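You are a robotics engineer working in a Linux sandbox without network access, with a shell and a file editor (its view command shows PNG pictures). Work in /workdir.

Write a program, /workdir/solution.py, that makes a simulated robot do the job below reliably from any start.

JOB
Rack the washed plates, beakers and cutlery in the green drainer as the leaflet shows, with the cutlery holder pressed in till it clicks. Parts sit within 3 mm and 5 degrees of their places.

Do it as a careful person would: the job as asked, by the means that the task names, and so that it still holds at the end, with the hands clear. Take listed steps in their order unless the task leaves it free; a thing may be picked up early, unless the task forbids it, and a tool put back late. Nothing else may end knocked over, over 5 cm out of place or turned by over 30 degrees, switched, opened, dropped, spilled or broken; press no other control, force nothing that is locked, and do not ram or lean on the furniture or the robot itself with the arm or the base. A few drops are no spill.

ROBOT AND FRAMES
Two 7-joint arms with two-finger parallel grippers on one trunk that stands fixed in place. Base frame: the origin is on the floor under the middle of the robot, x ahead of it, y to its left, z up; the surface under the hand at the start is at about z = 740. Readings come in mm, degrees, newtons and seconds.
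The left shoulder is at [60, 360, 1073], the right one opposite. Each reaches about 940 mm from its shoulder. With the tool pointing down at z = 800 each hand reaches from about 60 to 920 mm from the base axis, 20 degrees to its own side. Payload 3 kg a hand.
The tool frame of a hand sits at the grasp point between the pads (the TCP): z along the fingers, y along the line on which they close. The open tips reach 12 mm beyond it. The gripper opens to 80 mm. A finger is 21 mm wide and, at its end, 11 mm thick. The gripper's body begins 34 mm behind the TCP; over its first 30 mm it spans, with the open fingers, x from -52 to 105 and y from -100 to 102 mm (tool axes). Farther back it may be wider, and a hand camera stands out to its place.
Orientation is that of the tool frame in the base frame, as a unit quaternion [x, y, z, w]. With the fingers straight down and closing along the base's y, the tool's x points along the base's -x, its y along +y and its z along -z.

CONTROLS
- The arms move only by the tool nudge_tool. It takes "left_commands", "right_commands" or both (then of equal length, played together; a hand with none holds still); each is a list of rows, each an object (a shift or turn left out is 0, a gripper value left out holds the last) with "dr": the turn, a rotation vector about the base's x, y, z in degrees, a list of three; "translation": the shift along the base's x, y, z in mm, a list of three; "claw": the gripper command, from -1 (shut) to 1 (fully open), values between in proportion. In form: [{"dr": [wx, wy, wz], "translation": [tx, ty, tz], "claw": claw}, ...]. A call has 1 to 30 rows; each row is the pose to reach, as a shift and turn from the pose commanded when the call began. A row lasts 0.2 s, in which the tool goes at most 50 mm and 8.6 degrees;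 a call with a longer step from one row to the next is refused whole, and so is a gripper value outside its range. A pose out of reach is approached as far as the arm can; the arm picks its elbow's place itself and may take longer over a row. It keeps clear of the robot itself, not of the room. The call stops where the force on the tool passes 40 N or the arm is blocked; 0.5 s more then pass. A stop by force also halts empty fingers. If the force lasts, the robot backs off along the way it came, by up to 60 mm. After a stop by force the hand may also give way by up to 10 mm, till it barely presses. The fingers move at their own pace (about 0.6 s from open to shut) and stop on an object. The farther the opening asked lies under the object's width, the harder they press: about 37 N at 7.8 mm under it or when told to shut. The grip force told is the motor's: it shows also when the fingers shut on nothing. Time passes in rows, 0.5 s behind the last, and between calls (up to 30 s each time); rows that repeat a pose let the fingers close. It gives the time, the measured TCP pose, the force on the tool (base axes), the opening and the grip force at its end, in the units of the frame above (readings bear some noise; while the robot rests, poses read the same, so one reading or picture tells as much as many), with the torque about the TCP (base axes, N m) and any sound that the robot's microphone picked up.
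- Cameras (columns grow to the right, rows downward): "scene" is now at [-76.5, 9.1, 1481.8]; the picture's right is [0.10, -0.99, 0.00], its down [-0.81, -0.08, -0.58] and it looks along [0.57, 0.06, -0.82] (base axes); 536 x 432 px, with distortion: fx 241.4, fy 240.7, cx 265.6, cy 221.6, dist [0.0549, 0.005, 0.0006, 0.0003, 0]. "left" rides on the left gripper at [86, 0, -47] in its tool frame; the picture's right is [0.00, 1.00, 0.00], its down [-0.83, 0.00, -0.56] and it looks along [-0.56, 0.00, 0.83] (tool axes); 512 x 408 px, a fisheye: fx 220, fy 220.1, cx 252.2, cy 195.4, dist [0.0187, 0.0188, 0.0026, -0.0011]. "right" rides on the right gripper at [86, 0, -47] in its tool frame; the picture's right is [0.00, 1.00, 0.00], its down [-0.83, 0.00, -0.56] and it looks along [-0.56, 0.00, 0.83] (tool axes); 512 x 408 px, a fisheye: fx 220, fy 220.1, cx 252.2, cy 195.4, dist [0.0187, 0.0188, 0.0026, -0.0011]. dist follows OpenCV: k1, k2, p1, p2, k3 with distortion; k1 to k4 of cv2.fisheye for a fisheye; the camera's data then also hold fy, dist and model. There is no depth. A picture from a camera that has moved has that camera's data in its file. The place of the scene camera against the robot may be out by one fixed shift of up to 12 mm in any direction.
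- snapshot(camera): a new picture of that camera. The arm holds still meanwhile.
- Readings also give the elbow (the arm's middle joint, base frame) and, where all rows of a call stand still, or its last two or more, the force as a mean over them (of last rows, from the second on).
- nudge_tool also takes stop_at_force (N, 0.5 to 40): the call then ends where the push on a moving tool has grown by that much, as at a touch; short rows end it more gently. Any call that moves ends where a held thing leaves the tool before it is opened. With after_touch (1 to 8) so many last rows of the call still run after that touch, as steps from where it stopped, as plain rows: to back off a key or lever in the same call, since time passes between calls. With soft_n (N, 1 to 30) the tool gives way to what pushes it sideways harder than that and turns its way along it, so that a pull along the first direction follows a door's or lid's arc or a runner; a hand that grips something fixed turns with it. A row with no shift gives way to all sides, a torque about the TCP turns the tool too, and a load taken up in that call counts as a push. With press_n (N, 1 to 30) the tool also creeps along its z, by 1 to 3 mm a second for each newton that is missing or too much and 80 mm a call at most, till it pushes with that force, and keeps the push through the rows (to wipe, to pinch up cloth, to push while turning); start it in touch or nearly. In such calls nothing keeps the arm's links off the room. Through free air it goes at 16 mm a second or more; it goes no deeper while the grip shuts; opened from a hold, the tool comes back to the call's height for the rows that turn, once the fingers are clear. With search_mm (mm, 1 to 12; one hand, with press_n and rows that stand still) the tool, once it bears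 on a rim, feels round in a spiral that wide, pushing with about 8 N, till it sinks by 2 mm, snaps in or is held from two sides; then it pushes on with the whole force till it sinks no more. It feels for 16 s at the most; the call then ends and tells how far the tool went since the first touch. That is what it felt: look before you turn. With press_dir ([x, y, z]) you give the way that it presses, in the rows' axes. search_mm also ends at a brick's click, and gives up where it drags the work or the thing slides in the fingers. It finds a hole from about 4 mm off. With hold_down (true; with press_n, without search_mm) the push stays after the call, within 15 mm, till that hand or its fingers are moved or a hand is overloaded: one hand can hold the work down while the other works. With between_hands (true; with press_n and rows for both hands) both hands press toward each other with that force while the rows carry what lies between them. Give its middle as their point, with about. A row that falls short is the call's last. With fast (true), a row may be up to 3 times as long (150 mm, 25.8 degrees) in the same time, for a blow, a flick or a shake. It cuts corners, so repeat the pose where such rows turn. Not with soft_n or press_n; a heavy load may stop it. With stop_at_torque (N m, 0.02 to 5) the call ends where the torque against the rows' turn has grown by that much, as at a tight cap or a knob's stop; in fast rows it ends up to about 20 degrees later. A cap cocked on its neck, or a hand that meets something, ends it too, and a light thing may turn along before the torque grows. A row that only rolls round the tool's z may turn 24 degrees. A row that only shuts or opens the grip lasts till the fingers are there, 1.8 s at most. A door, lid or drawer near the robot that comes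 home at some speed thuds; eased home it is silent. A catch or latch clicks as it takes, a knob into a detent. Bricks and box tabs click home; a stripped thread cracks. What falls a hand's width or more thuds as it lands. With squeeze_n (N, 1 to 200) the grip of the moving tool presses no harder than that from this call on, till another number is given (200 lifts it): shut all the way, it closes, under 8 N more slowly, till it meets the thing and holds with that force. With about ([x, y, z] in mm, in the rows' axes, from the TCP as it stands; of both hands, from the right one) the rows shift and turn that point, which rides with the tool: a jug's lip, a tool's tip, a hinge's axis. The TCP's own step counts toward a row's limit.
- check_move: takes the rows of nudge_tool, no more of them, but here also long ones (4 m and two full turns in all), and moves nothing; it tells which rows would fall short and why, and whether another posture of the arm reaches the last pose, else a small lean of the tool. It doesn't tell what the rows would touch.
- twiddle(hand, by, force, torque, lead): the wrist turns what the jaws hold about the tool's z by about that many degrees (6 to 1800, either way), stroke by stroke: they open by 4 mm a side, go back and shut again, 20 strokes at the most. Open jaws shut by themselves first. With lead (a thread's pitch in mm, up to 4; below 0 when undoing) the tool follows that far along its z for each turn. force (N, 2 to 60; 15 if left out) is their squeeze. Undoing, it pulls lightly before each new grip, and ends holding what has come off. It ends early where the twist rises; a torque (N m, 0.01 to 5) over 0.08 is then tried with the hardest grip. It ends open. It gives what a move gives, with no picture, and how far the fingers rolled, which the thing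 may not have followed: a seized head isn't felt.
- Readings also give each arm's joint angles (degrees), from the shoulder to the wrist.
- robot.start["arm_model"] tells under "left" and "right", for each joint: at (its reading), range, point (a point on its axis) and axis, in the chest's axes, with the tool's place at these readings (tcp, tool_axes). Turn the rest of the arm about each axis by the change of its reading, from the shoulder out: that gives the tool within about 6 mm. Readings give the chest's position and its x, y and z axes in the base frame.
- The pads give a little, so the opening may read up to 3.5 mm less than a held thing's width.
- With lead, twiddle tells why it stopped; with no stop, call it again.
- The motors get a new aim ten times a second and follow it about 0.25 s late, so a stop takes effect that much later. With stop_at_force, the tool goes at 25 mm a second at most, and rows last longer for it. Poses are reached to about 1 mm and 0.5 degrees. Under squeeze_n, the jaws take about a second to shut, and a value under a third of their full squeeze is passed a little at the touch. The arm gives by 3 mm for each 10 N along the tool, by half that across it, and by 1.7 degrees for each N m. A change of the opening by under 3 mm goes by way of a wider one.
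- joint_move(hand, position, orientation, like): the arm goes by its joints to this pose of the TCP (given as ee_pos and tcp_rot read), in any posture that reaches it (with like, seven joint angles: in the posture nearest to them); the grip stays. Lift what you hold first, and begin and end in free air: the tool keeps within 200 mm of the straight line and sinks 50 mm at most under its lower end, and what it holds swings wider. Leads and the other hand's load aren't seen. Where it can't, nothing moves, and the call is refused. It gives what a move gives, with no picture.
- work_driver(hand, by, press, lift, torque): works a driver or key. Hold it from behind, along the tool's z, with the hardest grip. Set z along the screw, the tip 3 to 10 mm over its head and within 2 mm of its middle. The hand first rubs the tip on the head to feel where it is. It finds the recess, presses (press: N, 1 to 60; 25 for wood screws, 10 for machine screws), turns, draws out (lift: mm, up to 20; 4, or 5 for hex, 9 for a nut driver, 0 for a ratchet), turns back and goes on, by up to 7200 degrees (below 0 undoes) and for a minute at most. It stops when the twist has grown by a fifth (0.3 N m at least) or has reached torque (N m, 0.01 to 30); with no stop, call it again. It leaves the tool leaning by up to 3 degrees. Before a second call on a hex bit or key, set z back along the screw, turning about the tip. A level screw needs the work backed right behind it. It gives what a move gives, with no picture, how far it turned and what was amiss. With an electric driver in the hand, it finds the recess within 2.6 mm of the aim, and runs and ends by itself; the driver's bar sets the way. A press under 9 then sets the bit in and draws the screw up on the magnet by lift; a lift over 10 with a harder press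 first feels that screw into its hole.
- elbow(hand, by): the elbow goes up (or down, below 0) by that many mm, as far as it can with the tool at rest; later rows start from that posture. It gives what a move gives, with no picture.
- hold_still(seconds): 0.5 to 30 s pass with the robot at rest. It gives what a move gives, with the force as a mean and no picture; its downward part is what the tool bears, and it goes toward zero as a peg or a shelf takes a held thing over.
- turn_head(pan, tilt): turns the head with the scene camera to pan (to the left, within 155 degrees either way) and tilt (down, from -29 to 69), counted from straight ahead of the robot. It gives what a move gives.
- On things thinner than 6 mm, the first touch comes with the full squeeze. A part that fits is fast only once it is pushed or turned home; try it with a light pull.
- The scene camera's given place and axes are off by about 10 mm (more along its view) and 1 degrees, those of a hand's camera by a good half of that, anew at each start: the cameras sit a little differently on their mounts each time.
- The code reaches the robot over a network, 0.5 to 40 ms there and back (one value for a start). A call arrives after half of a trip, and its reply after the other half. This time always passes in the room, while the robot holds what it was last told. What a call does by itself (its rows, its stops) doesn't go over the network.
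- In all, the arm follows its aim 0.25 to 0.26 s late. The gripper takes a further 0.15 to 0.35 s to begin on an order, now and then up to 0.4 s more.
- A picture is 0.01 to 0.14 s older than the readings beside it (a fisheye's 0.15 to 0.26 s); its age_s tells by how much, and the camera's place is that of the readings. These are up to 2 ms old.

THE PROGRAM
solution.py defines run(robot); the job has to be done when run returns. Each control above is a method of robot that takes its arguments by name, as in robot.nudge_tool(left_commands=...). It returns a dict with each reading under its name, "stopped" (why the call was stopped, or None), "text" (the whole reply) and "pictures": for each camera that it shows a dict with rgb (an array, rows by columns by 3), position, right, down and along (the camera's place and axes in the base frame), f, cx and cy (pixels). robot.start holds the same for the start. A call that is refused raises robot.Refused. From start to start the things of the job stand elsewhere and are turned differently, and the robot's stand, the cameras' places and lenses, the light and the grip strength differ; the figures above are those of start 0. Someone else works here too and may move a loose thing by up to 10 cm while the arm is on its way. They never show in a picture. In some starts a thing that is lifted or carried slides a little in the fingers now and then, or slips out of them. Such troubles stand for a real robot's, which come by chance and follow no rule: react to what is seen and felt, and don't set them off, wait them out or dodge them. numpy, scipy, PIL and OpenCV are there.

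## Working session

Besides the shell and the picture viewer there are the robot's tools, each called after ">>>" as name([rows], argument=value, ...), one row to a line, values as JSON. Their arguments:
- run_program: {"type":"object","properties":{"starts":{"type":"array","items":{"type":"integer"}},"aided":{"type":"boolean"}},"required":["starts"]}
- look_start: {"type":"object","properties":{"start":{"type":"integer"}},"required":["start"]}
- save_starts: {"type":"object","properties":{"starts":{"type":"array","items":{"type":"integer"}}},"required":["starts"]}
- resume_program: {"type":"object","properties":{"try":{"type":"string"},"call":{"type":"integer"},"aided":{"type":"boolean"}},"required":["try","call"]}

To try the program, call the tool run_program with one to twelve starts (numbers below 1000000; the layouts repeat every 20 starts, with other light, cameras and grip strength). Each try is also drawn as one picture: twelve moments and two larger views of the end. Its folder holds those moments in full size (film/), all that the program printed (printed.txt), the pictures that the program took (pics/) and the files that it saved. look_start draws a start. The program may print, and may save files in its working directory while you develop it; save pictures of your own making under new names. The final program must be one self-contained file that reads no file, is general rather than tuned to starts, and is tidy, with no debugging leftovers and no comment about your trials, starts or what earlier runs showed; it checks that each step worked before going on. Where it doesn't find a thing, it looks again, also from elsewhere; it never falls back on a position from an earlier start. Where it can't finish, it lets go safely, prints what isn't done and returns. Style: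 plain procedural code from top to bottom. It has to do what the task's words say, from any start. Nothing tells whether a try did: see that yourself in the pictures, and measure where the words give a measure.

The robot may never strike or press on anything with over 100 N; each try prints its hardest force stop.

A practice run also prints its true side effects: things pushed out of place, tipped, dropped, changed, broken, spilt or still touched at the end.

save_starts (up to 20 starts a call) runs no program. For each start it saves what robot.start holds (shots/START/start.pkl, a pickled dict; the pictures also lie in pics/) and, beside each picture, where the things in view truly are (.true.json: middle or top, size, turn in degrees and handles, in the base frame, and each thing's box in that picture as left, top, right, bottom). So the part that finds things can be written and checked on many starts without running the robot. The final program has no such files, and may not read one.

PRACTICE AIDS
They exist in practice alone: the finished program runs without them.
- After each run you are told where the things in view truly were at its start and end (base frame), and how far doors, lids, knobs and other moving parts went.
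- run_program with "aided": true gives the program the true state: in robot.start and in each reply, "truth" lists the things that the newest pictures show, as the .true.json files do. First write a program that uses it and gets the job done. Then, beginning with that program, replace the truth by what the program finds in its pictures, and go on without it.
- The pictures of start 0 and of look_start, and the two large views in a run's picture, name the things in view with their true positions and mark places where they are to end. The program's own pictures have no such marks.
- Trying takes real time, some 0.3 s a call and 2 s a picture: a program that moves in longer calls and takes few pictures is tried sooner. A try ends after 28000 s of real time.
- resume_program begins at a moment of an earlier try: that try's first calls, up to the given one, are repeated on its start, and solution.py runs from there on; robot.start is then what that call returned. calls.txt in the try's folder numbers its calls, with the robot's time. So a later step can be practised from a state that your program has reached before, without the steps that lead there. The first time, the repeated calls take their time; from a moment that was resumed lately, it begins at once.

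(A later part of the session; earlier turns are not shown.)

```bash
cd /workdir && cat src/k_job.py src/b_shapes.py
```

```text
# ---------------------------------------------------------------- checking

def misfit(name, T):
    """How far a part is from its place, in mm and degrees; a single view tells height badly."""
    kind, _, place = PARTS[name]
    step = difference(STATE["drainer"] @ place, T)
    askew = angle(T[:3, 2], (STATE["drainer"] @ place)[:3, 2])
    return np.linalg.norm(step[:3] * [1, 1, 0.5]), max(askew, abs(step[5]) * (kind == "holder"))


def shows_in_place(name, view):
    """Whether the view bears out that the part sits in its place."""
    kind, _, place = PARTS[name]
    place = STATE["drainer"] @ place
    if kind in CUTLERY:
        T, score = fit_standing(kind, place, view)
        sits = score > 0.27 and misfit(name, T)[1] < 8
    else:
        eye, d, outward = outline(view, name, place[:3, 3], 10)
        T, share = fit_shape(kind, place, [(eye, d, outward)], True, 1, (3, 2, 1, 1, 0.7, 0.7))
        off, askew = misfit(name, T)
        sits = (share > 0.3 and off < (3 if kind == "plate" else 2.5) and askew < 5
                and np.mean(silhouette_gaps(kind, T, eye, d)[0] > 2.5) < 0.12)
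    if sits:
        remember(name, T)
    return sits


def sits_right(hand, name, views):
    """Whether the part is in its place, by the views at hand or by new ones, which it adds."""
    kind, _, place = PARTS[name]
    place = STATE["drainer"] @ place
    if kind in CUTLERY:
        target, sides = bowl_of(kind, place), [(-90, 65, 150), (-50, 65, 150), (-130, 65, 150)]
    else:
        headings = (-40, 0, -90) if kind == "plate" else (60, 0, -40)
        target, sides = place[:3, 3], [(heading, 72, 230) for heading in headings]
    if any(shows_in_place(name, view) for view in views):
        return True
    for side in sides:
        views.append(look(hand, target, *side))
        if shows_in_place(name, views[-1]):
            return True
    return False


def review():
    """Looks at all that has been racked once more; what has been disturbed is to be done again."""
    views = []
    for name in reversed(PARTS):
        hand = "left" if PARTS[name][0] == "plate" else "right"
        if name in STATE["racked"] and not sits_right(hand, name, views):
            print(f"{name}: it is no longer in its place")
            STATE["racked"].discard(name)


# ---------------------------------------------------------------- the job

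STEPS = [[name for name in PARTS if PARTS[name][0] in kinds]
         for kinds in (["plate"], ["beaker"], ["holder"], CUTLERY)]
TRIES = 9


def recover():
    """Draws the hands away from whatever they touch, after a step has gone wrong."""
    for hand in SIDE:
        tool = tool_pose(hand)
        try:
            if STATE["held"][hand]:
                rise = np.clip(STATE["drainer"][2, 3] + 300 - tool[2, 3], 0, 80)
                follow(hand, [keep_out(hand, shift(0, 0, rise) @ tool)], step=15)
            elif tool[2, 3] < STATE["drainer"][2, 3] + 220:
                set_opening(hand, max(reading(hand, "grip_width") + 6, 18))
                draw_back(hand)
        except RuntimeError as trouble:
            print(f"{hand} hand: {trouble}")


def attempt(label, action, *arguments):
    """Runs an action and gives its result; after trouble it frees the hands and gives None."""
    try:
        return action(*arguments)
    except RuntimeError as trouble:
        print(f"{label}: {trouble}")
        STATE["trouble"] = str(trouble)
        recover()
        return None


def empty_hands():
    """Puts back whatever a hand still holds."""
    for hand in SIDE:
        for action in (put_back, put_back, set_down):
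            if STATE["held"][hand]:
                attempt(f"{hand} hand", action, hand)


def rack(name):
    """Takes a part and puts it down, in the drainer if it can. Tells whether it sits there."""
    hand = take(name)
    for _ in range(1 if PARTS[name][0] in CUTLERY else 3):
        racked = attempt(name, put, hand)
        if not STATE["held"][hand]:
            return racked and sits_right(hand, name, [])
    return False


def swap_with_twin(name):
    """Lets two loose parts that look alike change names, so that the other is tried next."""
    known = STATE["things"]
    for other in PARTS:
        if (other != name and PARTS[other][:2] == PARTS[name][:2] and other not in STATE["racked"]
                and name in known and other in known):
            mine, theirs = known[name][1], known[other][1]
            remember(name, theirs)
            remember(other, mine)


def do_step(names):
    """Racks the parts of one step. Plates go in from the back; of others, any that can be had."""
    tries = STATE["tries"]
    while todo := [name for name in names if name not in STATE["racked"] and tries[name] < TRIES]:
        name = todo[0] if PARTS[todo[0]][0] == "plate" else min(todo, key=lambda n: tries[n] // 3)
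        STATE["trouble"] = ""
        if any(STATE["held"].values()):
            return
        if attempt(name, rack, name):
            STATE["racked"].add(name)
        empty_hands()
        if "no way" in STATE["trouble"]:
            swap_with_twin(name)
        tries[name] += 3 if "not found" in STATE["trouble"] else 1


def survey():
    """Finds the drainer, the leaflet, the cutlery and, roughly, the other parts."""
    scene, views = find_drainer()
    find_leaflet(views)
    for name, (_, colour, _) in PARTS.items():
        if colour:
            seen = [place for place in sightings(scene, name) if all(
                np.linalg.norm(place - other) > 30 for other in STATE["last seen"].values())]
            if seen:
                STATE["last seen"][name] = seen[0]
    rests = apply(STATE["drainer"], [-60, -290, 0])
    note_cutlery(look("right", rests, 20, 85, 210), rests)
    return True


def note_loose_parts():
    """Finds the beakers and the holder, so that no part is set down with a hand in their way."""
    for name in STEPS[1] + STEPS[2]:
        if name not in STATE["things"]:
            attempt(name, find, name)


def do_job():
    """Goes through the leaflet's steps; after each, all that is racked is looked over."""
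    for count in range(1, len(STEPS) + 1):
        if count == len(STEPS) and "cutlery holder" not in STATE["racked"]:
            return
        if count == 2:
            note_loose_parts()
        for _ in range(3):
            for names in STEPS[:count]:
                do_step(names)
            racked = set(STATE["racked"])
            attempt("review", review)
            if STATE["racked"] == racked:
                break


def run(robot):
    STATE.update(robot=robot, readings=dict(robot.start), drainer=shift(450, 0, 750), things={},
                 gains={}, racked=set(), held=dict.fromkeys(SIDE),
                 mounts=dict.fromkeys(SIDE, CAMERA_MOUNT), tries=dict.fromkeys(PARTS, 0))
    STATE["last seen"], STATE["failed grasps"] = {}, []
    for hand in SIDE:
        STATE["things"][hand + " pedestal"] = ("pedestal", shift(shoulder(hand)))
    if attempt("survey", survey) or attempt("survey", survey):
        do_job()
    empty_hands()
    for hand in SIDE:
        attempt(f"{hand} hand", park, hand)
    missing = [name for name in PARTS if name not in STATE["racked"]]
    print("Not done: " + ", ".join(missing) if missing else "Everything is racked.")

# ---------------------------------------------------------------- shapes

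def line(a, b, spacing=5):
    count = int(np.ceil(np.linalg.norm(np.subtract(b, a)) / spacing)) + 1
    return np.linspace(a, b, count)


def ring(radius, height, count):
    a = np.arange(count) * 2 * np.pi / count
    return np.column_stack([radius * np.cos(a), radius * np.sin(a), np.full(count, height)])


def lathe(profile, count):
    """Points on the surface that a (radius, height) profile sweeps round the z axis."""
    section = np.vstack([line(a, b, 7) for a, b in zip(profile, profile[1:])])
    return np.vstack([ring(r, z, count) for r, z in np.unique(section, axis=0)])


def sheet(a, b, c, spacing=8):
    """Points on the parallelogram with corner a and its neighbours b and c."""
    return (line(a, b, spacing)[:, None] + line(a, c, spacing) - a).reshape(-1, 3)


def cutlery_outlines(length, bowl_length, bowl_width, _):
    """Round the handle, which rises along z from the origin, and round the rim of the bowl."""
    side = line([3.3, 0, length - bowl_length - 4], [4.2, 0, 0], 4)
    rim = ring(1, 0, 40)[:, [0, 2, 1]] * [bowl_width / 2, 0, bowl_length / 2]
    return np.vstack([side, side[::-1] * [-1, 1, 1]]), rim + (length - bowl_length / 2) * Z


def cutlery_pieces(kind):
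    """The handle, and the bowl with its hollow toward +y."""
    length, bowl_length, bowl_width, depth = CUTLERY[kind]
    dome = lathe(ring(1, 0, 28)[:8, :2], 32)[:, [0, 2, 1]] * [bowl_width / 2, -depth, bowl_length / 2]
    handle = np.vstack([OUTLINES[kind][0] + side * Y for side in (0, -2)])
    return [handle, dome + (length - bowl_length / 2) * Z]


def holder_pieces():
    cup = lathe([(11, -31.5), (16.7, 36.8), (16, 37.5)], 32)
    base = np.vstack([sheet([-64, -17, z], [64, -17, z], [-64, 17, z]) for z in (-37.5, -32)])
    web = np.vstack([sheet([-44, y, -32], [44, y, -32], [-44, y, 17.5]) for y in (-1.5, 1.5)])
    return [cup + x * X for x in CUPS] + [base, web]


def hull(points):
    return points[ConvexHull(points).vertices]


def drainer_shape():
    corners = [(-120, -165, 38), (120, -165, 38), (120, 165, 38), (-120, 165, 38)]
    rim = [sheet(a, b, np.multiply(a, [1, 1, 0])) for a, b in zip(corners, corners[1:] + corners)]
    floor = sheet([-120, -165, 20], [120, -165, 20], [-120, 165, 20], 12)
    dividers = [sheet([-72, y, 20], [72, y, 20], [-72, y, 88]) for y in DIVIDERS]
    pegs = [lathe([(24, 20), (6, 80)], 12) + [x, PEG_ROW, 0] for x in (-73, 0, 73)]
    rests = [line([-92, -225, 7], [5, -225, 7]), line([-157, -226, 19], [-113, -226, 19])]
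    return np.vstack(rim + [floor] + dividers + pegs + rests)


def leaflet_shape():
    """A leaning card and its prop; the origin is the middle of the card's foot."""
    return np.vstack([sheet([x, -214, 0], [x, 214, 0], [134, -214, 265], 9) for x in (0, 193)])


# The drainer's frame lies under its middle, on the board, with the plate slots toward +y.
DIVIDERS = 151.7 - 34.4 * np.arange(5)
PEG_ROW, SOCKET_ROW, FLOOR, BOARD_THICKNESS = -50, -132, 20, 10
CUPS = (44.5, 0, -44.5)
# The board, the drainer's floor and the two cutlery rests: middle, half sizes and height.
LEVELS = [(0, 65, 180, 485, 0), (0, 0, 115, 160, FLOOR), (-43.5, -225, 49, 4, 8),
          (-135, -226, 22, 4, 19)]

# Plates have z toward the hollow, beakers toward the closed end, the holder toward the mouths.
CUTLERY = {"spoon": (150, 47, 33, 10), "ladle": (185, 48, 48, 21)}
OUTLINES = {kind: cutlery_outlines(*sizes) for kind, sizes in CUTLERY.items()}
PIECES = {
    "plate": [lathe([(0, -13), (42, -13), (56, 6)], 64), lathe([(56, 6), (75, 10.5), (75, 12.5)], 64)],
    "beaker": [lathe([(29, -41), (29, -39), (23.4, 39.5), (22, 41), (0, 41)], 40)],
    "holder": holder_pieces(),
    "spoon": cutlery_pieces("spoon"),
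    "ladle": cutlery_pieces("ladle"),
    "drainer": [drainer_shape()],
    "leaflet": [leaflet_shape()],
    "pedestal": [lathe([(75, -333), (75, -80)], 32)],
}
SHAPES = {kind: np.vstack(pieces) for kind, pieces in PIECES.items()}
HULLS = {kind: [hull(piece) for piece in pieces] for kind, pieces in PIECES.items()}

# The leaflet's steps in their order: each part's kind, colour and place in the drainer's frame.
PARTS = {
    "first lime plate": ("plate", "lime", shift(0, 136.2, 95) @ turn(X, 87)),
    "blue plate": ("plate", "blue", shift(0, 101.8, 95) @ turn(X, 87)),
    "second lime plate": ("plate", "lime", shift(0, 67.4, 95) @ turn(X, 87)),
    "pink plate": ("plate", "pink", shift(0, 33.0, 95) @ turn(X, 87)),
    "purple beaker": ("beaker", "purple", shift(0, PEG_ROW, FLOOR + 41)),
    "yellow beaker": ("beaker", "yellow", shift(73, PEG_ROW, FLOOR + 41)),
    "orange beaker": ("beaker", "orange", shift(-73, PEG_ROW, FLOOR + 41)),
    "cutlery holder": ("holder", "teal", shift(0, SOCKET_ROW, FLOOR + 37.5)),
    "far spoon": ("spoon", None, shift(CUPS[0], SOCKET_ROW + 2.5, FLOOR + 6) @ turn(X, 10.3)),
    "near spoon": ("spoon", None, shift(CUPS[2], SOCKET_ROW + 2.5, FLOOR + 6) @ turn(X, 10.3)),
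    "ladle": ("ladle", None, shift(CUPS[1], SOCKET_ROW + 2.5, FLOOR + 6) @ turn(X, 10.3)),
}

DOWN, HALF_TURN = turn(Y, 180), turn(Z, 180)
CAMERA_MOUNT = frame([86, 0, -47], np.array([-0.562, 0, 0.827]), Y)


@cache
def hand_boxes(opening):
    """The hand as boxes in the tool frame, each a pose and half sizes; the fingers come first."""
    finger = [(shift(0, 6, 2.5), (10.5, 6, 9.5)), (shift(0, 12, -8) @ turn(X, 25), (10.5, 6, 16)),
              (shift(0, 19, -27), (10.5, 9, 7))]
    boxes = [(side @ shift(0, opening / 2, 0) @ T, half) for T, half in finger
             for side in (np.eye(4), HALF_TURN)]
    return boxes + [(shift(0, 0, -72), (29, 104, 40)), (shift(-41, 0, -62), (12, 21, 21)),
                    (CAMERA_MOUNT @ shift(0, 4, -20), (16, 15, 15)),
                    (shift(55, 0, -83), (26, 6, 15)), (shift(0, 0, -135), (16, 100, 23)),
                    (shift(0, 0, -186), (44, 44, 74))]


def box_points(boxes):
    """The corners of the boxes, and the middles of their edges and faces."""
    cube = np.mgrid[-1:2, -1:2, -1:2].reshape(3, -1).T
    return np.vstack([apply(T, cube * half) for T, half in boxes])


def box_distance(boxes, points):
    """How far each point lies outside the boxes; below zero inside."""
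    gaps = np.array([np.abs(apply(inv(T), points)) - half for T, half in boxes])
    return (np.linalg.norm(np.maximum(gaps, 0), axis=2) + np.minimum(gaps.max(2), 0)).min(0)


def ground(points):
    """The height of the drainer's floor, the cutlery rests, the board or the table under points."""
    local = apply(inv(STATE["drainer"]), points)
    heights = -BOARD_THICKNESS
    for x, y, half_x, half_y, height in LEVELS:
        over = (np.abs(local[..., 0] - x) < half_x) & (np.abs(local[..., 1] - y) < half_y)
        heights = np.where(over, height, heights)
    return STATE["drainer"][2, 3] + heights


def obstacles(without=None):
    """Points on everything that is known to stand on the table."""
    return np.vstack([np.zeros((0, 3))] + [
        apply(T, SHAPES[kind]) for name, (kind, T) in STATE["things"].items() if name != without])


def clearance(tool, boxes, points):
    """The least gap from the boxes, with the tool at that pose, to the points; 30 at the most."""
    corners = apply(tool, box_points(boxes))
    close = np.all((points > corners.min(0) - 30) & (points < corners.max(0) + 30), axis=1)
    return box_distance(boxes, apply(inv(tool), points[close])).min(initial=30)


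def height_over_ground(tool, boxes):
    corners = apply(tool, box_points(boxes))
    return (corners[:, 2] - ground(corners)).min()
```

```bash
cd /workdir && cat src/d_camera.py src/h_find.py; cat dev/hook.py dev/plantest.py dev/ed.py build.sh
```

```text
# ---------------------------------------------------------------- cameras

# Hue (lowest, highest) and least saturation, with the board taken as grey.
COLOURS = {"orange": (5, 36, 0.4), "yellow": (38, 62, 0.4), "lime": (54, 95, 0.3),
           "green": (125, 163, 0.4), "teal": (165, 187, 0.33), "blue": (190, 222, 0.42),
           "purple": (252, 300, 0.3), "pink": (315, 368, 0.1)}


def snap(camera):
    """A new picture, with the tool's pose and the opening for a hand's camera."""
    view = dict(call("snapshot", camera=camera)["pictures"][camera], camera=camera)
    if camera in SIDE:
        view.update(tool=tool_pose(camera), opening=float(reading(camera, "grip_width")))
    return view


def camera_pose(view):
    if view["camera"] in SIDE:
        return view["tool"] @ STATE["mounts"][view["camera"]]
    return frame(view["position"], np.array(view["along"]), view["right"])


def lens(view, slope):
    """How much the lens stretches at that angle (fisheye) or tangent off its axis."""
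    k, s = view["dist"], slope ** 2
    if view["model"] == "fisheye":
        return 1 + s * (k[0] + s * (k[1] + s * (k[2] + s * k[3])))
    return 1 + s * (k[0] + s * k[1])


def project(view, points, camera=None):
    q = apply(inv(camera_pose(view) if camera is None else camera), points)
    off = np.hypot(q[..., 0], q[..., 1]) + 1e-9
    slope = np.arctan2(off, q[..., 2])
    if view["model"] != "fisheye":
        slope = np.tan(np.minimum(slope, 1.5))
    scale = slope * lens(view, slope) / off
    return q[..., :2] * scale[..., None] * [view["f"], view["fy"]] + [view["cx"], view["cy"]]


def rays(view, pixels):
    q = (np.asarray(pixels, float) - [view["cx"], view["cy"]]) / [view["f"], view["fy"]]
    slope = off = np.linalg.norm(q, axis=-1, keepdims=True) + 1e-9
    for _ in range(8):
        slope = off / lens(view, slope)
    if view["model"] != "fisheye":
        slope = np.arctan(slope)
    local = np.concatenate([q / off * np.sin(slope), np.cos(slope)], axis=-1)
    return local @ camera_pose(view)[:3, :3].T


def on_level(view, pixels, height):
    """Where the rays through the pixels meet a level plane."""
    eye, d = camera_pose(view)[:3, 3], rays(view, pixels)
    return eye + d * (height - eye[2]) / np.minimum(d[..., 2:], -1e-3)


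def sample(image, pixels):
    if image.ndim == 3:
        return np.stack([sample(image[..., i], pixels) for i in range(3)], axis=-1)
    return map_coordinates(image, [pixels[..., 1], pixels[..., 0]], order=1, output=float)


def cover(view, shapes):
    """The pixels that the convex shapes cover."""
    mask = np.zeros(view["rgb"].shape[:2], np.uint8)
    for points in shapes:
        pixels = np.clip(project(view, points), -2000, 2000).astype(np.int32)
        cv2.fillConvexPoly(mask, cv2.convexHull(pixels), 1)
    return cv2.dilate(mask, np.ones((5, 5), np.uint8)) > 0


def in_sight(view, pixels):
    """Which pixels show the scene, and not the lens's rim or the camera's own hand."""
    free = np.all((pixels > 3) & (pixels < np.array(view["rgb"].shape[1::-1]) - 4), axis=-1)
    if view["camera"] in SIDE:
        free &= np.linalg.norm(pixels - [view["cx"], view["cy"]], axis=-1) < 240
        eye, d = camera_pose(view)[:3, 3], rays(view, pixels)
        for box, half in hand_boxes(view["opening"])[:7]:
            into = inv(view["tool"] @ box)
            walls = np.array([-1, 1])[:, None, None] * np.add(half, 2.5) - apply(into, eye)
            hits = walls / (d @ into[:3, :3].T + 1e-12)
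            free &= hits.min(0).max(-1) > hits.max(0).min(-1)
    return free


def hsv(view):
    if "hsv" not in view:
        balanced = view["rgb"] * STATE["gains"].get(view["camera"], np.ones(3)) / 255
        smooth = cv2.GaussianBlur(balanced.astype(np.float32), (0, 0), 0.7)
        view["hsv"] = cv2.cvtColor(smooth, cv2.COLOR_RGB2HSV)
    return view["hsv"]


def colour_mask(view, colour):
    hue, saturation, value = hsv(view).transpose(2, 0, 1)
    low, high, least = COLOURS[colour]
    mask = ((hue - low) % 360 < high - low) & (saturation > least) & (value > 0.035)
    return cv2.morphologyEx(mask.astype(np.uint8), cv2.MORPH_OPEN, np.ones((3, 3), np.uint8)) > 0


def balance_white(view):
    """Sets the camera's colour gains so that the board round the drainer is grey."""
    board = sheet([-165, -400, 0], [165, -400, 0], [-165, 500, 0])
    board = board[np.any(np.abs(board[:, :2]) > [145, 200], axis=1)]
    pixels = project(view, apply(STATE["drainer"], board))
    pixels = pixels[in_sight(view, pixels)].astype(int)
    colours = view["rgb"][pixels[:, 1], pixels[:, 0]].astype(float)
    colours = colours[(colours.max(1) < 245) & (colours.min(1) > 0.7 * colours.max(1))]
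    if len(colours) > 20:
        grey = np.median(colours / colours.mean(1, keepdims=True), axis=0)
        STATE["gains"][view["camera"]] = grey.mean() / grey
        view.pop("hsv", None)


def top_view(view, image, middle, size, scale):
    """The image laid out on the level plane through middle; rows run along x, columns along y."""
    steps = (np.arange(int(size / scale)) + 0.5) * scale - size / 2
    points = middle + steps[:, None, None] * X + steps[None, :, None] * Y
    return sample(image, project(view, points)), points


def viewpoint(hand, target, heading, dip, distance):
    """The tool pose whose camera looks at the target, toward a heading and dip below level."""
    T = turn(Z, heading) @ turn(Y, dip - 55.8) @ DOWN
    return shift(target - apply(T @ STATE["mounts"][hand], distance * Z)) @ T


def look(hand, target, heading, dip=65, distance=230):
    """A picture of the target from the nearest viewpoint that is free and in reach."""
    points = obstacles()
    changes = sorted(((a, b, c) for a in range(-180, 180, 20) for b in (0, -15, 15, -30)
                      for c in (0, 50, 100)), key=lambda v: abs(v[0]) + 2 * abs(v[1]) + v[2])
    for a, b, c in changes:
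        T = viewpoint(hand, target, heading + a, dip + b, distance + c)
        if comfort(hand, T) > 25 and is_free(hand, T, 80, points, 25):
            travel(hand, [T])
            return snap(hand)
    raise RuntimeError(f"the {hand} camera cannot be brought to the place")


def find_edges(view, image, pixels, across, reach, strength):
    """Searches from each pixel along its normal for the strongest edge within reach.

    strength turns the image's profiles into scores. Gives the pixels found and their scores,
    which are zero where there is no edge in sight.
    """
    offsets = np.arange(-reach - 3, reach + 3.1, 0.25)
    probes = pixels[:, None] + across[:, None] * offsets[:, None]
    along = across[:, None, ::-1] * [1, -1]
    scores = strength(sum(sample(image, probes + k * along) for k in (-1, 0, 1)) / 3)[:, 12:-12]
    best = np.clip(scores.argmax(1), 1, scores.shape[1] - 2)
    a, b, c = (scores[np.arange(len(pixels)), best + k] for k in (-1, 0, 1))
    peak = offsets[best + 12] + np.clip((a - c) / (a - 2 * b + c - 1e-9), -1, 1) / 8
    found = pixels + across * peak[:, None]
    return found, b * (b >= np.maximum(a, c)) * in_sight(view, found)


def project_edges(view, points, tangents):
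    """The pixels of points on model edges, and the edges' normals in the picture."""
    pixels = project(view, points)
    return pixels, unit(project(view, points + tangents) - pixels)[..., ::-1] * [-1, 1]


def step_down(profiles):
    return -4 * gaussian_filter1d(profiles, 3, axis=1, order=1)


def ridge(profiles):
    return -16 * gaussian_filter1d(profiles, 6, axis=1, order=2)


def colour_step(profiles):
    """The change from the colour at each profile's start toward that at its end."""
    way = unit(profiles[:, -12:-4].mean(1) - profiles[:, 4:12].mean(1))
    return -step_down((profiles * way[:, None]).sum(2))


def match_maps(image, grid, points, weights, yaws, doubled=False):
    """For each yaw, how well a pattern of weighted points fits at each place of a top view.

    With doubled, image and weights are complex and stand for edges, by twice their angle.
    """
    scale, spectrum, maps = grid[1, 0, 0] - grid[0, 0, 0], fft2(image), []
    for yaw in yaws:
        pattern = np.zeros(image.shape, complex)
        cells = np.round(apply(turn(Z, yaw), points)[:, :2] / scale).astype(int)
        np.add.at(pattern, tuple(cells.T), weights * np.exp(2j * np.radians(yaw) * doubled))
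        maps.append(ifft2(spectrum * fft2(pattern).conj()).real)
    return np.array(maps)

# ---------------------------------------------------------------- finding a part

def middle_of(kind, T):
    return apply(T, CUTLERY[kind][0] / 2 * Z) if kind in CUTLERY else T[:3, 3]


def remember(name, T):
    STATE["things"][name] = (PARTS[name][0], T)
    STATE["last seen"][name] = middle_of(PARTS[name][0], T)


def refit(name, T, views, held=False):
    """Fits a part to the views, from a pose close by; gives its pose and the worst view's share."""
    kind = PARTS[name][0]
    if kind in CUTLERY and held:
        return fit_cutlery(kind, T, views, views[0]["tool"], SWINGING, (12, 8, 5, 3))
    if kind in CUTLERY:
        return fit_lying(kind, T, views)
    outlines = [outline(view, name, T[:3, 3], 20) for view in views]
    seen, share = fit_shape(kind, T, outlines, not held, 0.2 * held)
    return seen if kind == "holder" else frame(seen[:3, 3], seen[:3, 2], T[:3, 0]), share


def recognise(name, view, near):
    """A coloured part's pose if the view shows it close to a place, else None."""
    for place in sorted(sightings(view, name), key=lambda p: np.linalg.norm(p - near))[:2]:
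        if np.linalg.norm(place - near) < 220:
            T, share = fit_part(name, view, place)
            if share > 0.5 and abs(sinkage(PARTS[name][0], T)[0] + 40) < 50:
                return T
    return None


def note_cutlery(view, near):
    """Brings the poses of the cutlery that lies round a place up to date."""
    pieces = [piece[1:] for piece in spot_cutlery(view, near) if piece[0] > 0.33]
    for kind in CUTLERY:
        names = [name for name in PARTS if PARTS[name][0] == kind and name not in STATE["racked"]]
        poses = [T for k, T in pieces if k == kind][:len(names)]
        poses.sort(key=lambda T: np.linalg.norm(middle_of(kind, T) - near))
        for name in names:
            STATE["things"].pop(name, None)
        for name, T in zip(names, poses):
            remember(name, T)


def note_neighbours(view, near, without=None):
    """Brings the poses of the loose coloured parts round a place up to date."""
    for name, (kind, colour, _) in PARTS.items():
        if not colour or name == without or name in STATE["racked"]:
            continue
        if name in STATE["things"]:
            old = STATE["things"][name][1]
            if np.linalg.norm(old[:2, 3] - near[:2]) > 330:
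                continue
            T, share = refit(name, old, [view])
            if share > 0.5 and np.linalg.norm(T[:3, 3] - old[:3, 3]) < 8:
                continue
        T = recognise(name, view, near)
        if T is not None:
            remember(name, T)


def nearer_hand(place):
    return "left" if apply(inv(STATE["drainer"]), place)[1] > 10 else "right"


def places_to_look(name):
    """Where the part was seen last, where the head sees it, and then all over the table."""
    if name in STATE["last seen"]:
        yield STATE["last seen"][name]
    if PARTS[name][1]:
        for hand in SIDE:
            park(hand)
        yield from sightings(snap("scene"), name)[:2]
    sweep = [(-60, -290), (0, -60), (110, -290), (0, -470), (210, -430), (220, -130), (0, 130),
             (0, 330), (0, 520), (200, 420)]
    for x, y in sweep[::-1] if PARTS[name][0] == "plate" else sweep:
        yield apply(STATE["drainer"], [x, y, 20])


def find(name):
    """Looks at the part from close by and notes it and its neighbours. Gives the view."""
    kind = PARTS[name][0]
    STATE["things"].pop(name, None)
    for place in places_to_look(name):
        hand = nearer_hand(place)
        for _ in range(3):
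            heading = bearing(place - shoulder(hand)) + (0, 50, -50)[STATE["tries"][name] % 3]
            view = look(hand, place, heading, *((85, 210) if kind in CUTLERY else (75, 230)))
            if kind in CUTLERY:
                note_cutlery(view, place)
            elif (T := recognise(name, view, place)) is not None:
                remember(name, T)
            if name not in STATE["things"]:
                break
            if np.linalg.norm((STATE["last seen"][name] - place)[:2]) < 90:
                note_neighbours(view, STATE["last seen"][name], name)
                return view
            place = STATE["last seen"][name]
            del STATE["things"][name]
    raise RuntimeError("it was not found")


# ---- dev hook
import pickle, sys, time as _time
VIEWS = []; TRUTH = {}; LOG = []
_call, _snap, _run, _rack, _mih, _cg, _letgo, _survey = call, snap, run, rack, measure_in_hand, choose_grasp, let_go, survey
_print = print; _out = None
def print(*a):
    global _out
    _out = _out or open('dev.txt', 'w'); _print(*a, file=_out, flush=True)
np.set_printoptions(precision=1, suppress=True, linewidth=170)
TN={'plate':'small plate','beaker':'beaker','holder':'cutlery holder','spoon':'rice spoon','ladle':'small ladle'}
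def truth_of(kind, p):
    t=[t for t in TRUTH.get('now') or [] if t['name']==TN[kind]]
    return min(t,key=lambda t:np.linalg.norm(t['centre']-p)) if t else None
def call(control, **a):
    try: r = _call(control, **a)
    except RuntimeError as e:
        if control == 'joint_move': print('   xx refused', len(LOG), a['hand'], reading(a['hand'], 'joint angles').round(), np.round(a['like']), bool(STATE['held'][a['hand']]))
        raise
    if r.get('truth') is not None: TRUTH['now'] = r['truth']
    if control=='check_move':
        if 'every row is in reach' not in r['text']: print('   ?? check', len(LOG)+1, r['text'][:150].replace('\n',' '))
    known=('stops so far','clock','left_','right_','chest','head','left joints allow','right joints allow','taken')
    for l in r['text'].split('\n'):
        if l.strip() and not l.startswith(known) and 'as much as was asked' not in l and control not in ('elbow','check_move'): print('   >>', len(LOG)+1, control, l.replace('stopped in ','').split('(the readings')[0].split('; the commanded')[0][:110])
    f = sys._getframe(1); names=[]
    while f and f.f_code.co_name != 'run': names.append(f.f_code.co_name); f = f.f_back
    R = STATE['readings']
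    LOG.append(dict(control=control, where='<'.join(names), tag=TRUTH.get('tag'), held={h: v and dict(v) for h, v in STATE['held'].items()}, truth=TRUTH.get('now'), rd={k: v for k, v in R.items() if k not in ('pictures', 'truth', 'arm_model')}))
    return r
def snap(camera):
    v = _snap(camera)
    f = sys._getframe(1); tag = f.f_code.co_name + '<' + f.f_back.f_code.co_name
    VIEWS.append(dict(v, tag=TRUTH.get('tag', '') + ' ' + tag, call=len(LOG), truth=TRUTH.get('now'), mounts=dict(STATE['mounts']), drainer=STATE['drainer'], gains=dict(STATE['gains']), things=dict(STATE['things']), held={h: v and dict(v) for h, v in STATE['held'].items()}, clock=STATE['readings']['clock'], state=pickle.dumps({k: v for k, v in STATE.items() if k not in ('robot', 'readings')})))
    return v
def survey():
    _survey(); D = STATE['drainer']
    print('drainer', D[:3, 3], round(bearing(D[:3, 0]), 2), [difference(CAMERA_MOUNT, STATE['mounts'][h])[:3] for h in SIDE], 'leaflet', STATE['things']['leaflet'][1][:2, 3]); return True
def rack(name):
    TRUTH['tag'] = name; print(f"== {name} call {len(LOG)} t {STATE['readings']['clock']:.0f}")
    pickle.dump(dict({k: v for k, v in STATE.items() if k != 'robot'}, readings={k: v for k, v in STATE['readings'].items() if k not in ('pictures', 'truth', 'arm_model')}), open(f'state_{len(LOG)}.pkl', 'wb'))
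    return _rack(name)
def choose_grasp(name):
    t0 = _time.time(); hand, way = _cg(name); kind, T = STATE['things'][name]; tool = T @ way['tool']
    print(f"   grasp {hand} at {middle_of(kind, T)} tilt {angle(T[:3, 2], Z):.0f}/{bearing(T[:3, 2]):.0f} q {best_posture(hand, tool)[0].round()} cost {way['cost']:.0f} comfort {comfort(hand, tool):.0f} {_time.time() - t0:.1f}s")
    return hand, way
def measure_in_hand(hand):
    hold = STATE['held'][hand]; old = hold['pose']; kind = PARTS[hold['name']][0]; _mih(hand); T = tool_pose(hand) @ hold['pose']; t = truth_of(kind, middle_of(kind, T))
    print(f"   hand: shift {hold['pose'][:3, 3] - old[:3, 3]} turn {angle(old[:3, 2], hold['pose'][:3, 2]):.1f} w {reading(hand, 'grip_width')}", t and f"err {middle_of(kind, T) - t['centre']} tilt {angle(T[:3, 2], Z):.1f}/{t['tilt']}" or '')
def run(robot):
    t0 = _time.time()
    try:
        _run(robot)
        if TRUTH.get('now') is not None:
            TRUTH['tag'] = 'end'; snap('scene'); pickle.dump(TRUTH['now'], open('end.pkl', 'wb'))
    finally:
        pickle.dump(VIEWS, open('views.pkl', 'wb')); pickle.dump(LOG, open('log.pkl', 'wb')); _print('real', round(_time.time() - t0), 'racked', len(STATE['racked']))
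_sip = shows_in_place
def shows_in_place(name, view):
    ok = _sip(name, view)
    if not ok: print('   -- not shown in place:', name, len(VIEWS) - 1)
    return ok
_review = review
def review():
    TRUTH['tag'] = 'review'; _review()
_refit = refit
def refit(name, T, views, held=False):
    P, s = _refit(name, T, views, held); kind = PARTS[name][0]
    if held and kind in CUTLERY:
        t = truth_of(kind, middle_of(kind, T)); print(f"   bowl {s:.2f} {apply(inv(T), bowl_of(kind, P))[:2]} tilt {angle(T[:3, 2], Z):.1f}/{t and t['tilt']}")
    return P, s
exec(open('/workdir/dev/off.py').read())
EXT=[]; NOTE=[]
def setq(h,q):
    P=links(h,q)[1]; STATE['readings'].update({h+'_joint angles':q,h+'_ee_pos':P[:3,3],h+'_tcp_rot':Rotation.from_matrix(P[:3,:3]).as_quat()})
def call(control,**a):
    if control=='joint_move':
        h=a['hand']; q=np.array(a['like'])
        for p in np.linspace(reading(h,'joint angles'),q,8): EXT.append(apply(links(h,p)[1],box_points(hand_boxes(80))))
        NOTE.append('j'); setq(h,q)
    return {'stopped':None,'text':'every row is in reach'}
def follow(hand,way,**k):
    for T in way:
        setq(hand,posture_near(hand,reading(hand,'joint angles'),T)); e=np.linalg.norm(difference(tool_pose(hand),T))
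        if e>2: NOTE.append(f'!{e:.0f}')
_across=across
def across(hand,a,b,depth=4):
    if depth==0:
        H=skyline(30); g=min(headroom(hand,q,H) for q in np.linspace(a,b,12))
        if g<10: NOTE.append(f'!G{g:.0f}')
    return _across(hand,a,b,depth)
rng=np.random.default_rng(int(sys.argv[2]) if len(sys.argv)>2 else 0)
for s in eval(sys.argv[1]):
    g=world(s); left={k:g(n) for k,n in TN.items()}; EXT.clear()
    for name,(kind,_,_) in PARTS.items():
        t=left[kind].pop(0)
        if kind in CUTLERY: T=lying_pose(kind,np.add(t['centre'],[0,-(CUTLERY[kind][0]-CUTLERY[kind][1])/2,0]),-90,len(sys.argv)>3)
        elif kind=='holder': T=shift(t['centre'])@turn(Z,t['yaw']+90 if t['tilt']<45 else rng.uniform(0,360))@turn(X,t['tilt'])
        else: T=shift(t['centre'])@turn(Z,rng.uniform(0,360) if t['tilt']!=53 else 90)@turn(X,t['tilt'])
        if kind=='holder' and t['tilt']>45: T=shift(0,0,sinkage(kind,T)[0])@T
        remember(name,T)
    out=[]
    for name,(kind,_,place) in PARTS.items():
        for k in range(4):
            t0=time.time(); NOTE.clear()
            try:
                hand,way=choose_grasp(name); dt=time.time()-t0
                T=STATE['things'][name][1]; tool=T@way['tool']; W=way_in(hand,tool)+way_up(hand,way,T,tool); travel(hand,W); follow(hand,W)
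                del STATE['things'][name]; STATE['held'][hand]=dict(way,name=name); P,racks=destination(hand); end=P@inv(way['pose'])
                W=[keep_out(hand,shift(0,0,heights_over(kind,racks)[0])@end),end,backed(end,30)]; NOTE.append('|'); travel(hand,W); follow(hand,W); STATE['held'][hand]=None
            except RuntimeError as e: out.append(f'{name}:FAIL {e}({time.time()-t0:.0f}s)'); STATE['held']=dict.fromkeys(SIDE); break
            c=min(comfort(hand,p) for p in way_in(hand,tool)); n=''.join(NOTE)
            out.append(f"{kind[0]}{hand[0].upper()}{way['cost']:.0f}/{c:.0f}/{comfort(hand,end):.0f}"+('' if racks else '>')+(f'({dt:.0f}s)' if dt>4 else '')+(n if '!' in n or len(n)>12 else ''))
            remember(name,P)
            if racks: break
        remember(name,STATE['drainer']@place)
    E=np.vstack(EXT); print(s,' '.join(out),E.min(0).round(),E.max(0).round(),flush=True)
def sub(p,a,b):
    p='/workdir/'+p; s=open(p).read(); assert s.count(a)==1,(p,a,s.count(a)); open(p,'w').write(s.replace(a,b))
def fn(p,name,new):
    """replace top-level function"""
    import re
    p='/workdir/'+p; s=open(p).read(); a=s.index(f'\ndef {name}(')+1
    m=re.search(r'\n\n\n(?=\S)|\n*\Z',s[a:]); b=a+m.start()
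    if not new.strip(): s=s[:a]+s[a+m.end():]
    else: s=s[:a]+new.strip('\n')+s[b:]
    open(p,'w').write(s)
#!/bin/bash
cd /workdir; cat src/*.py "$@" > solution.py
```

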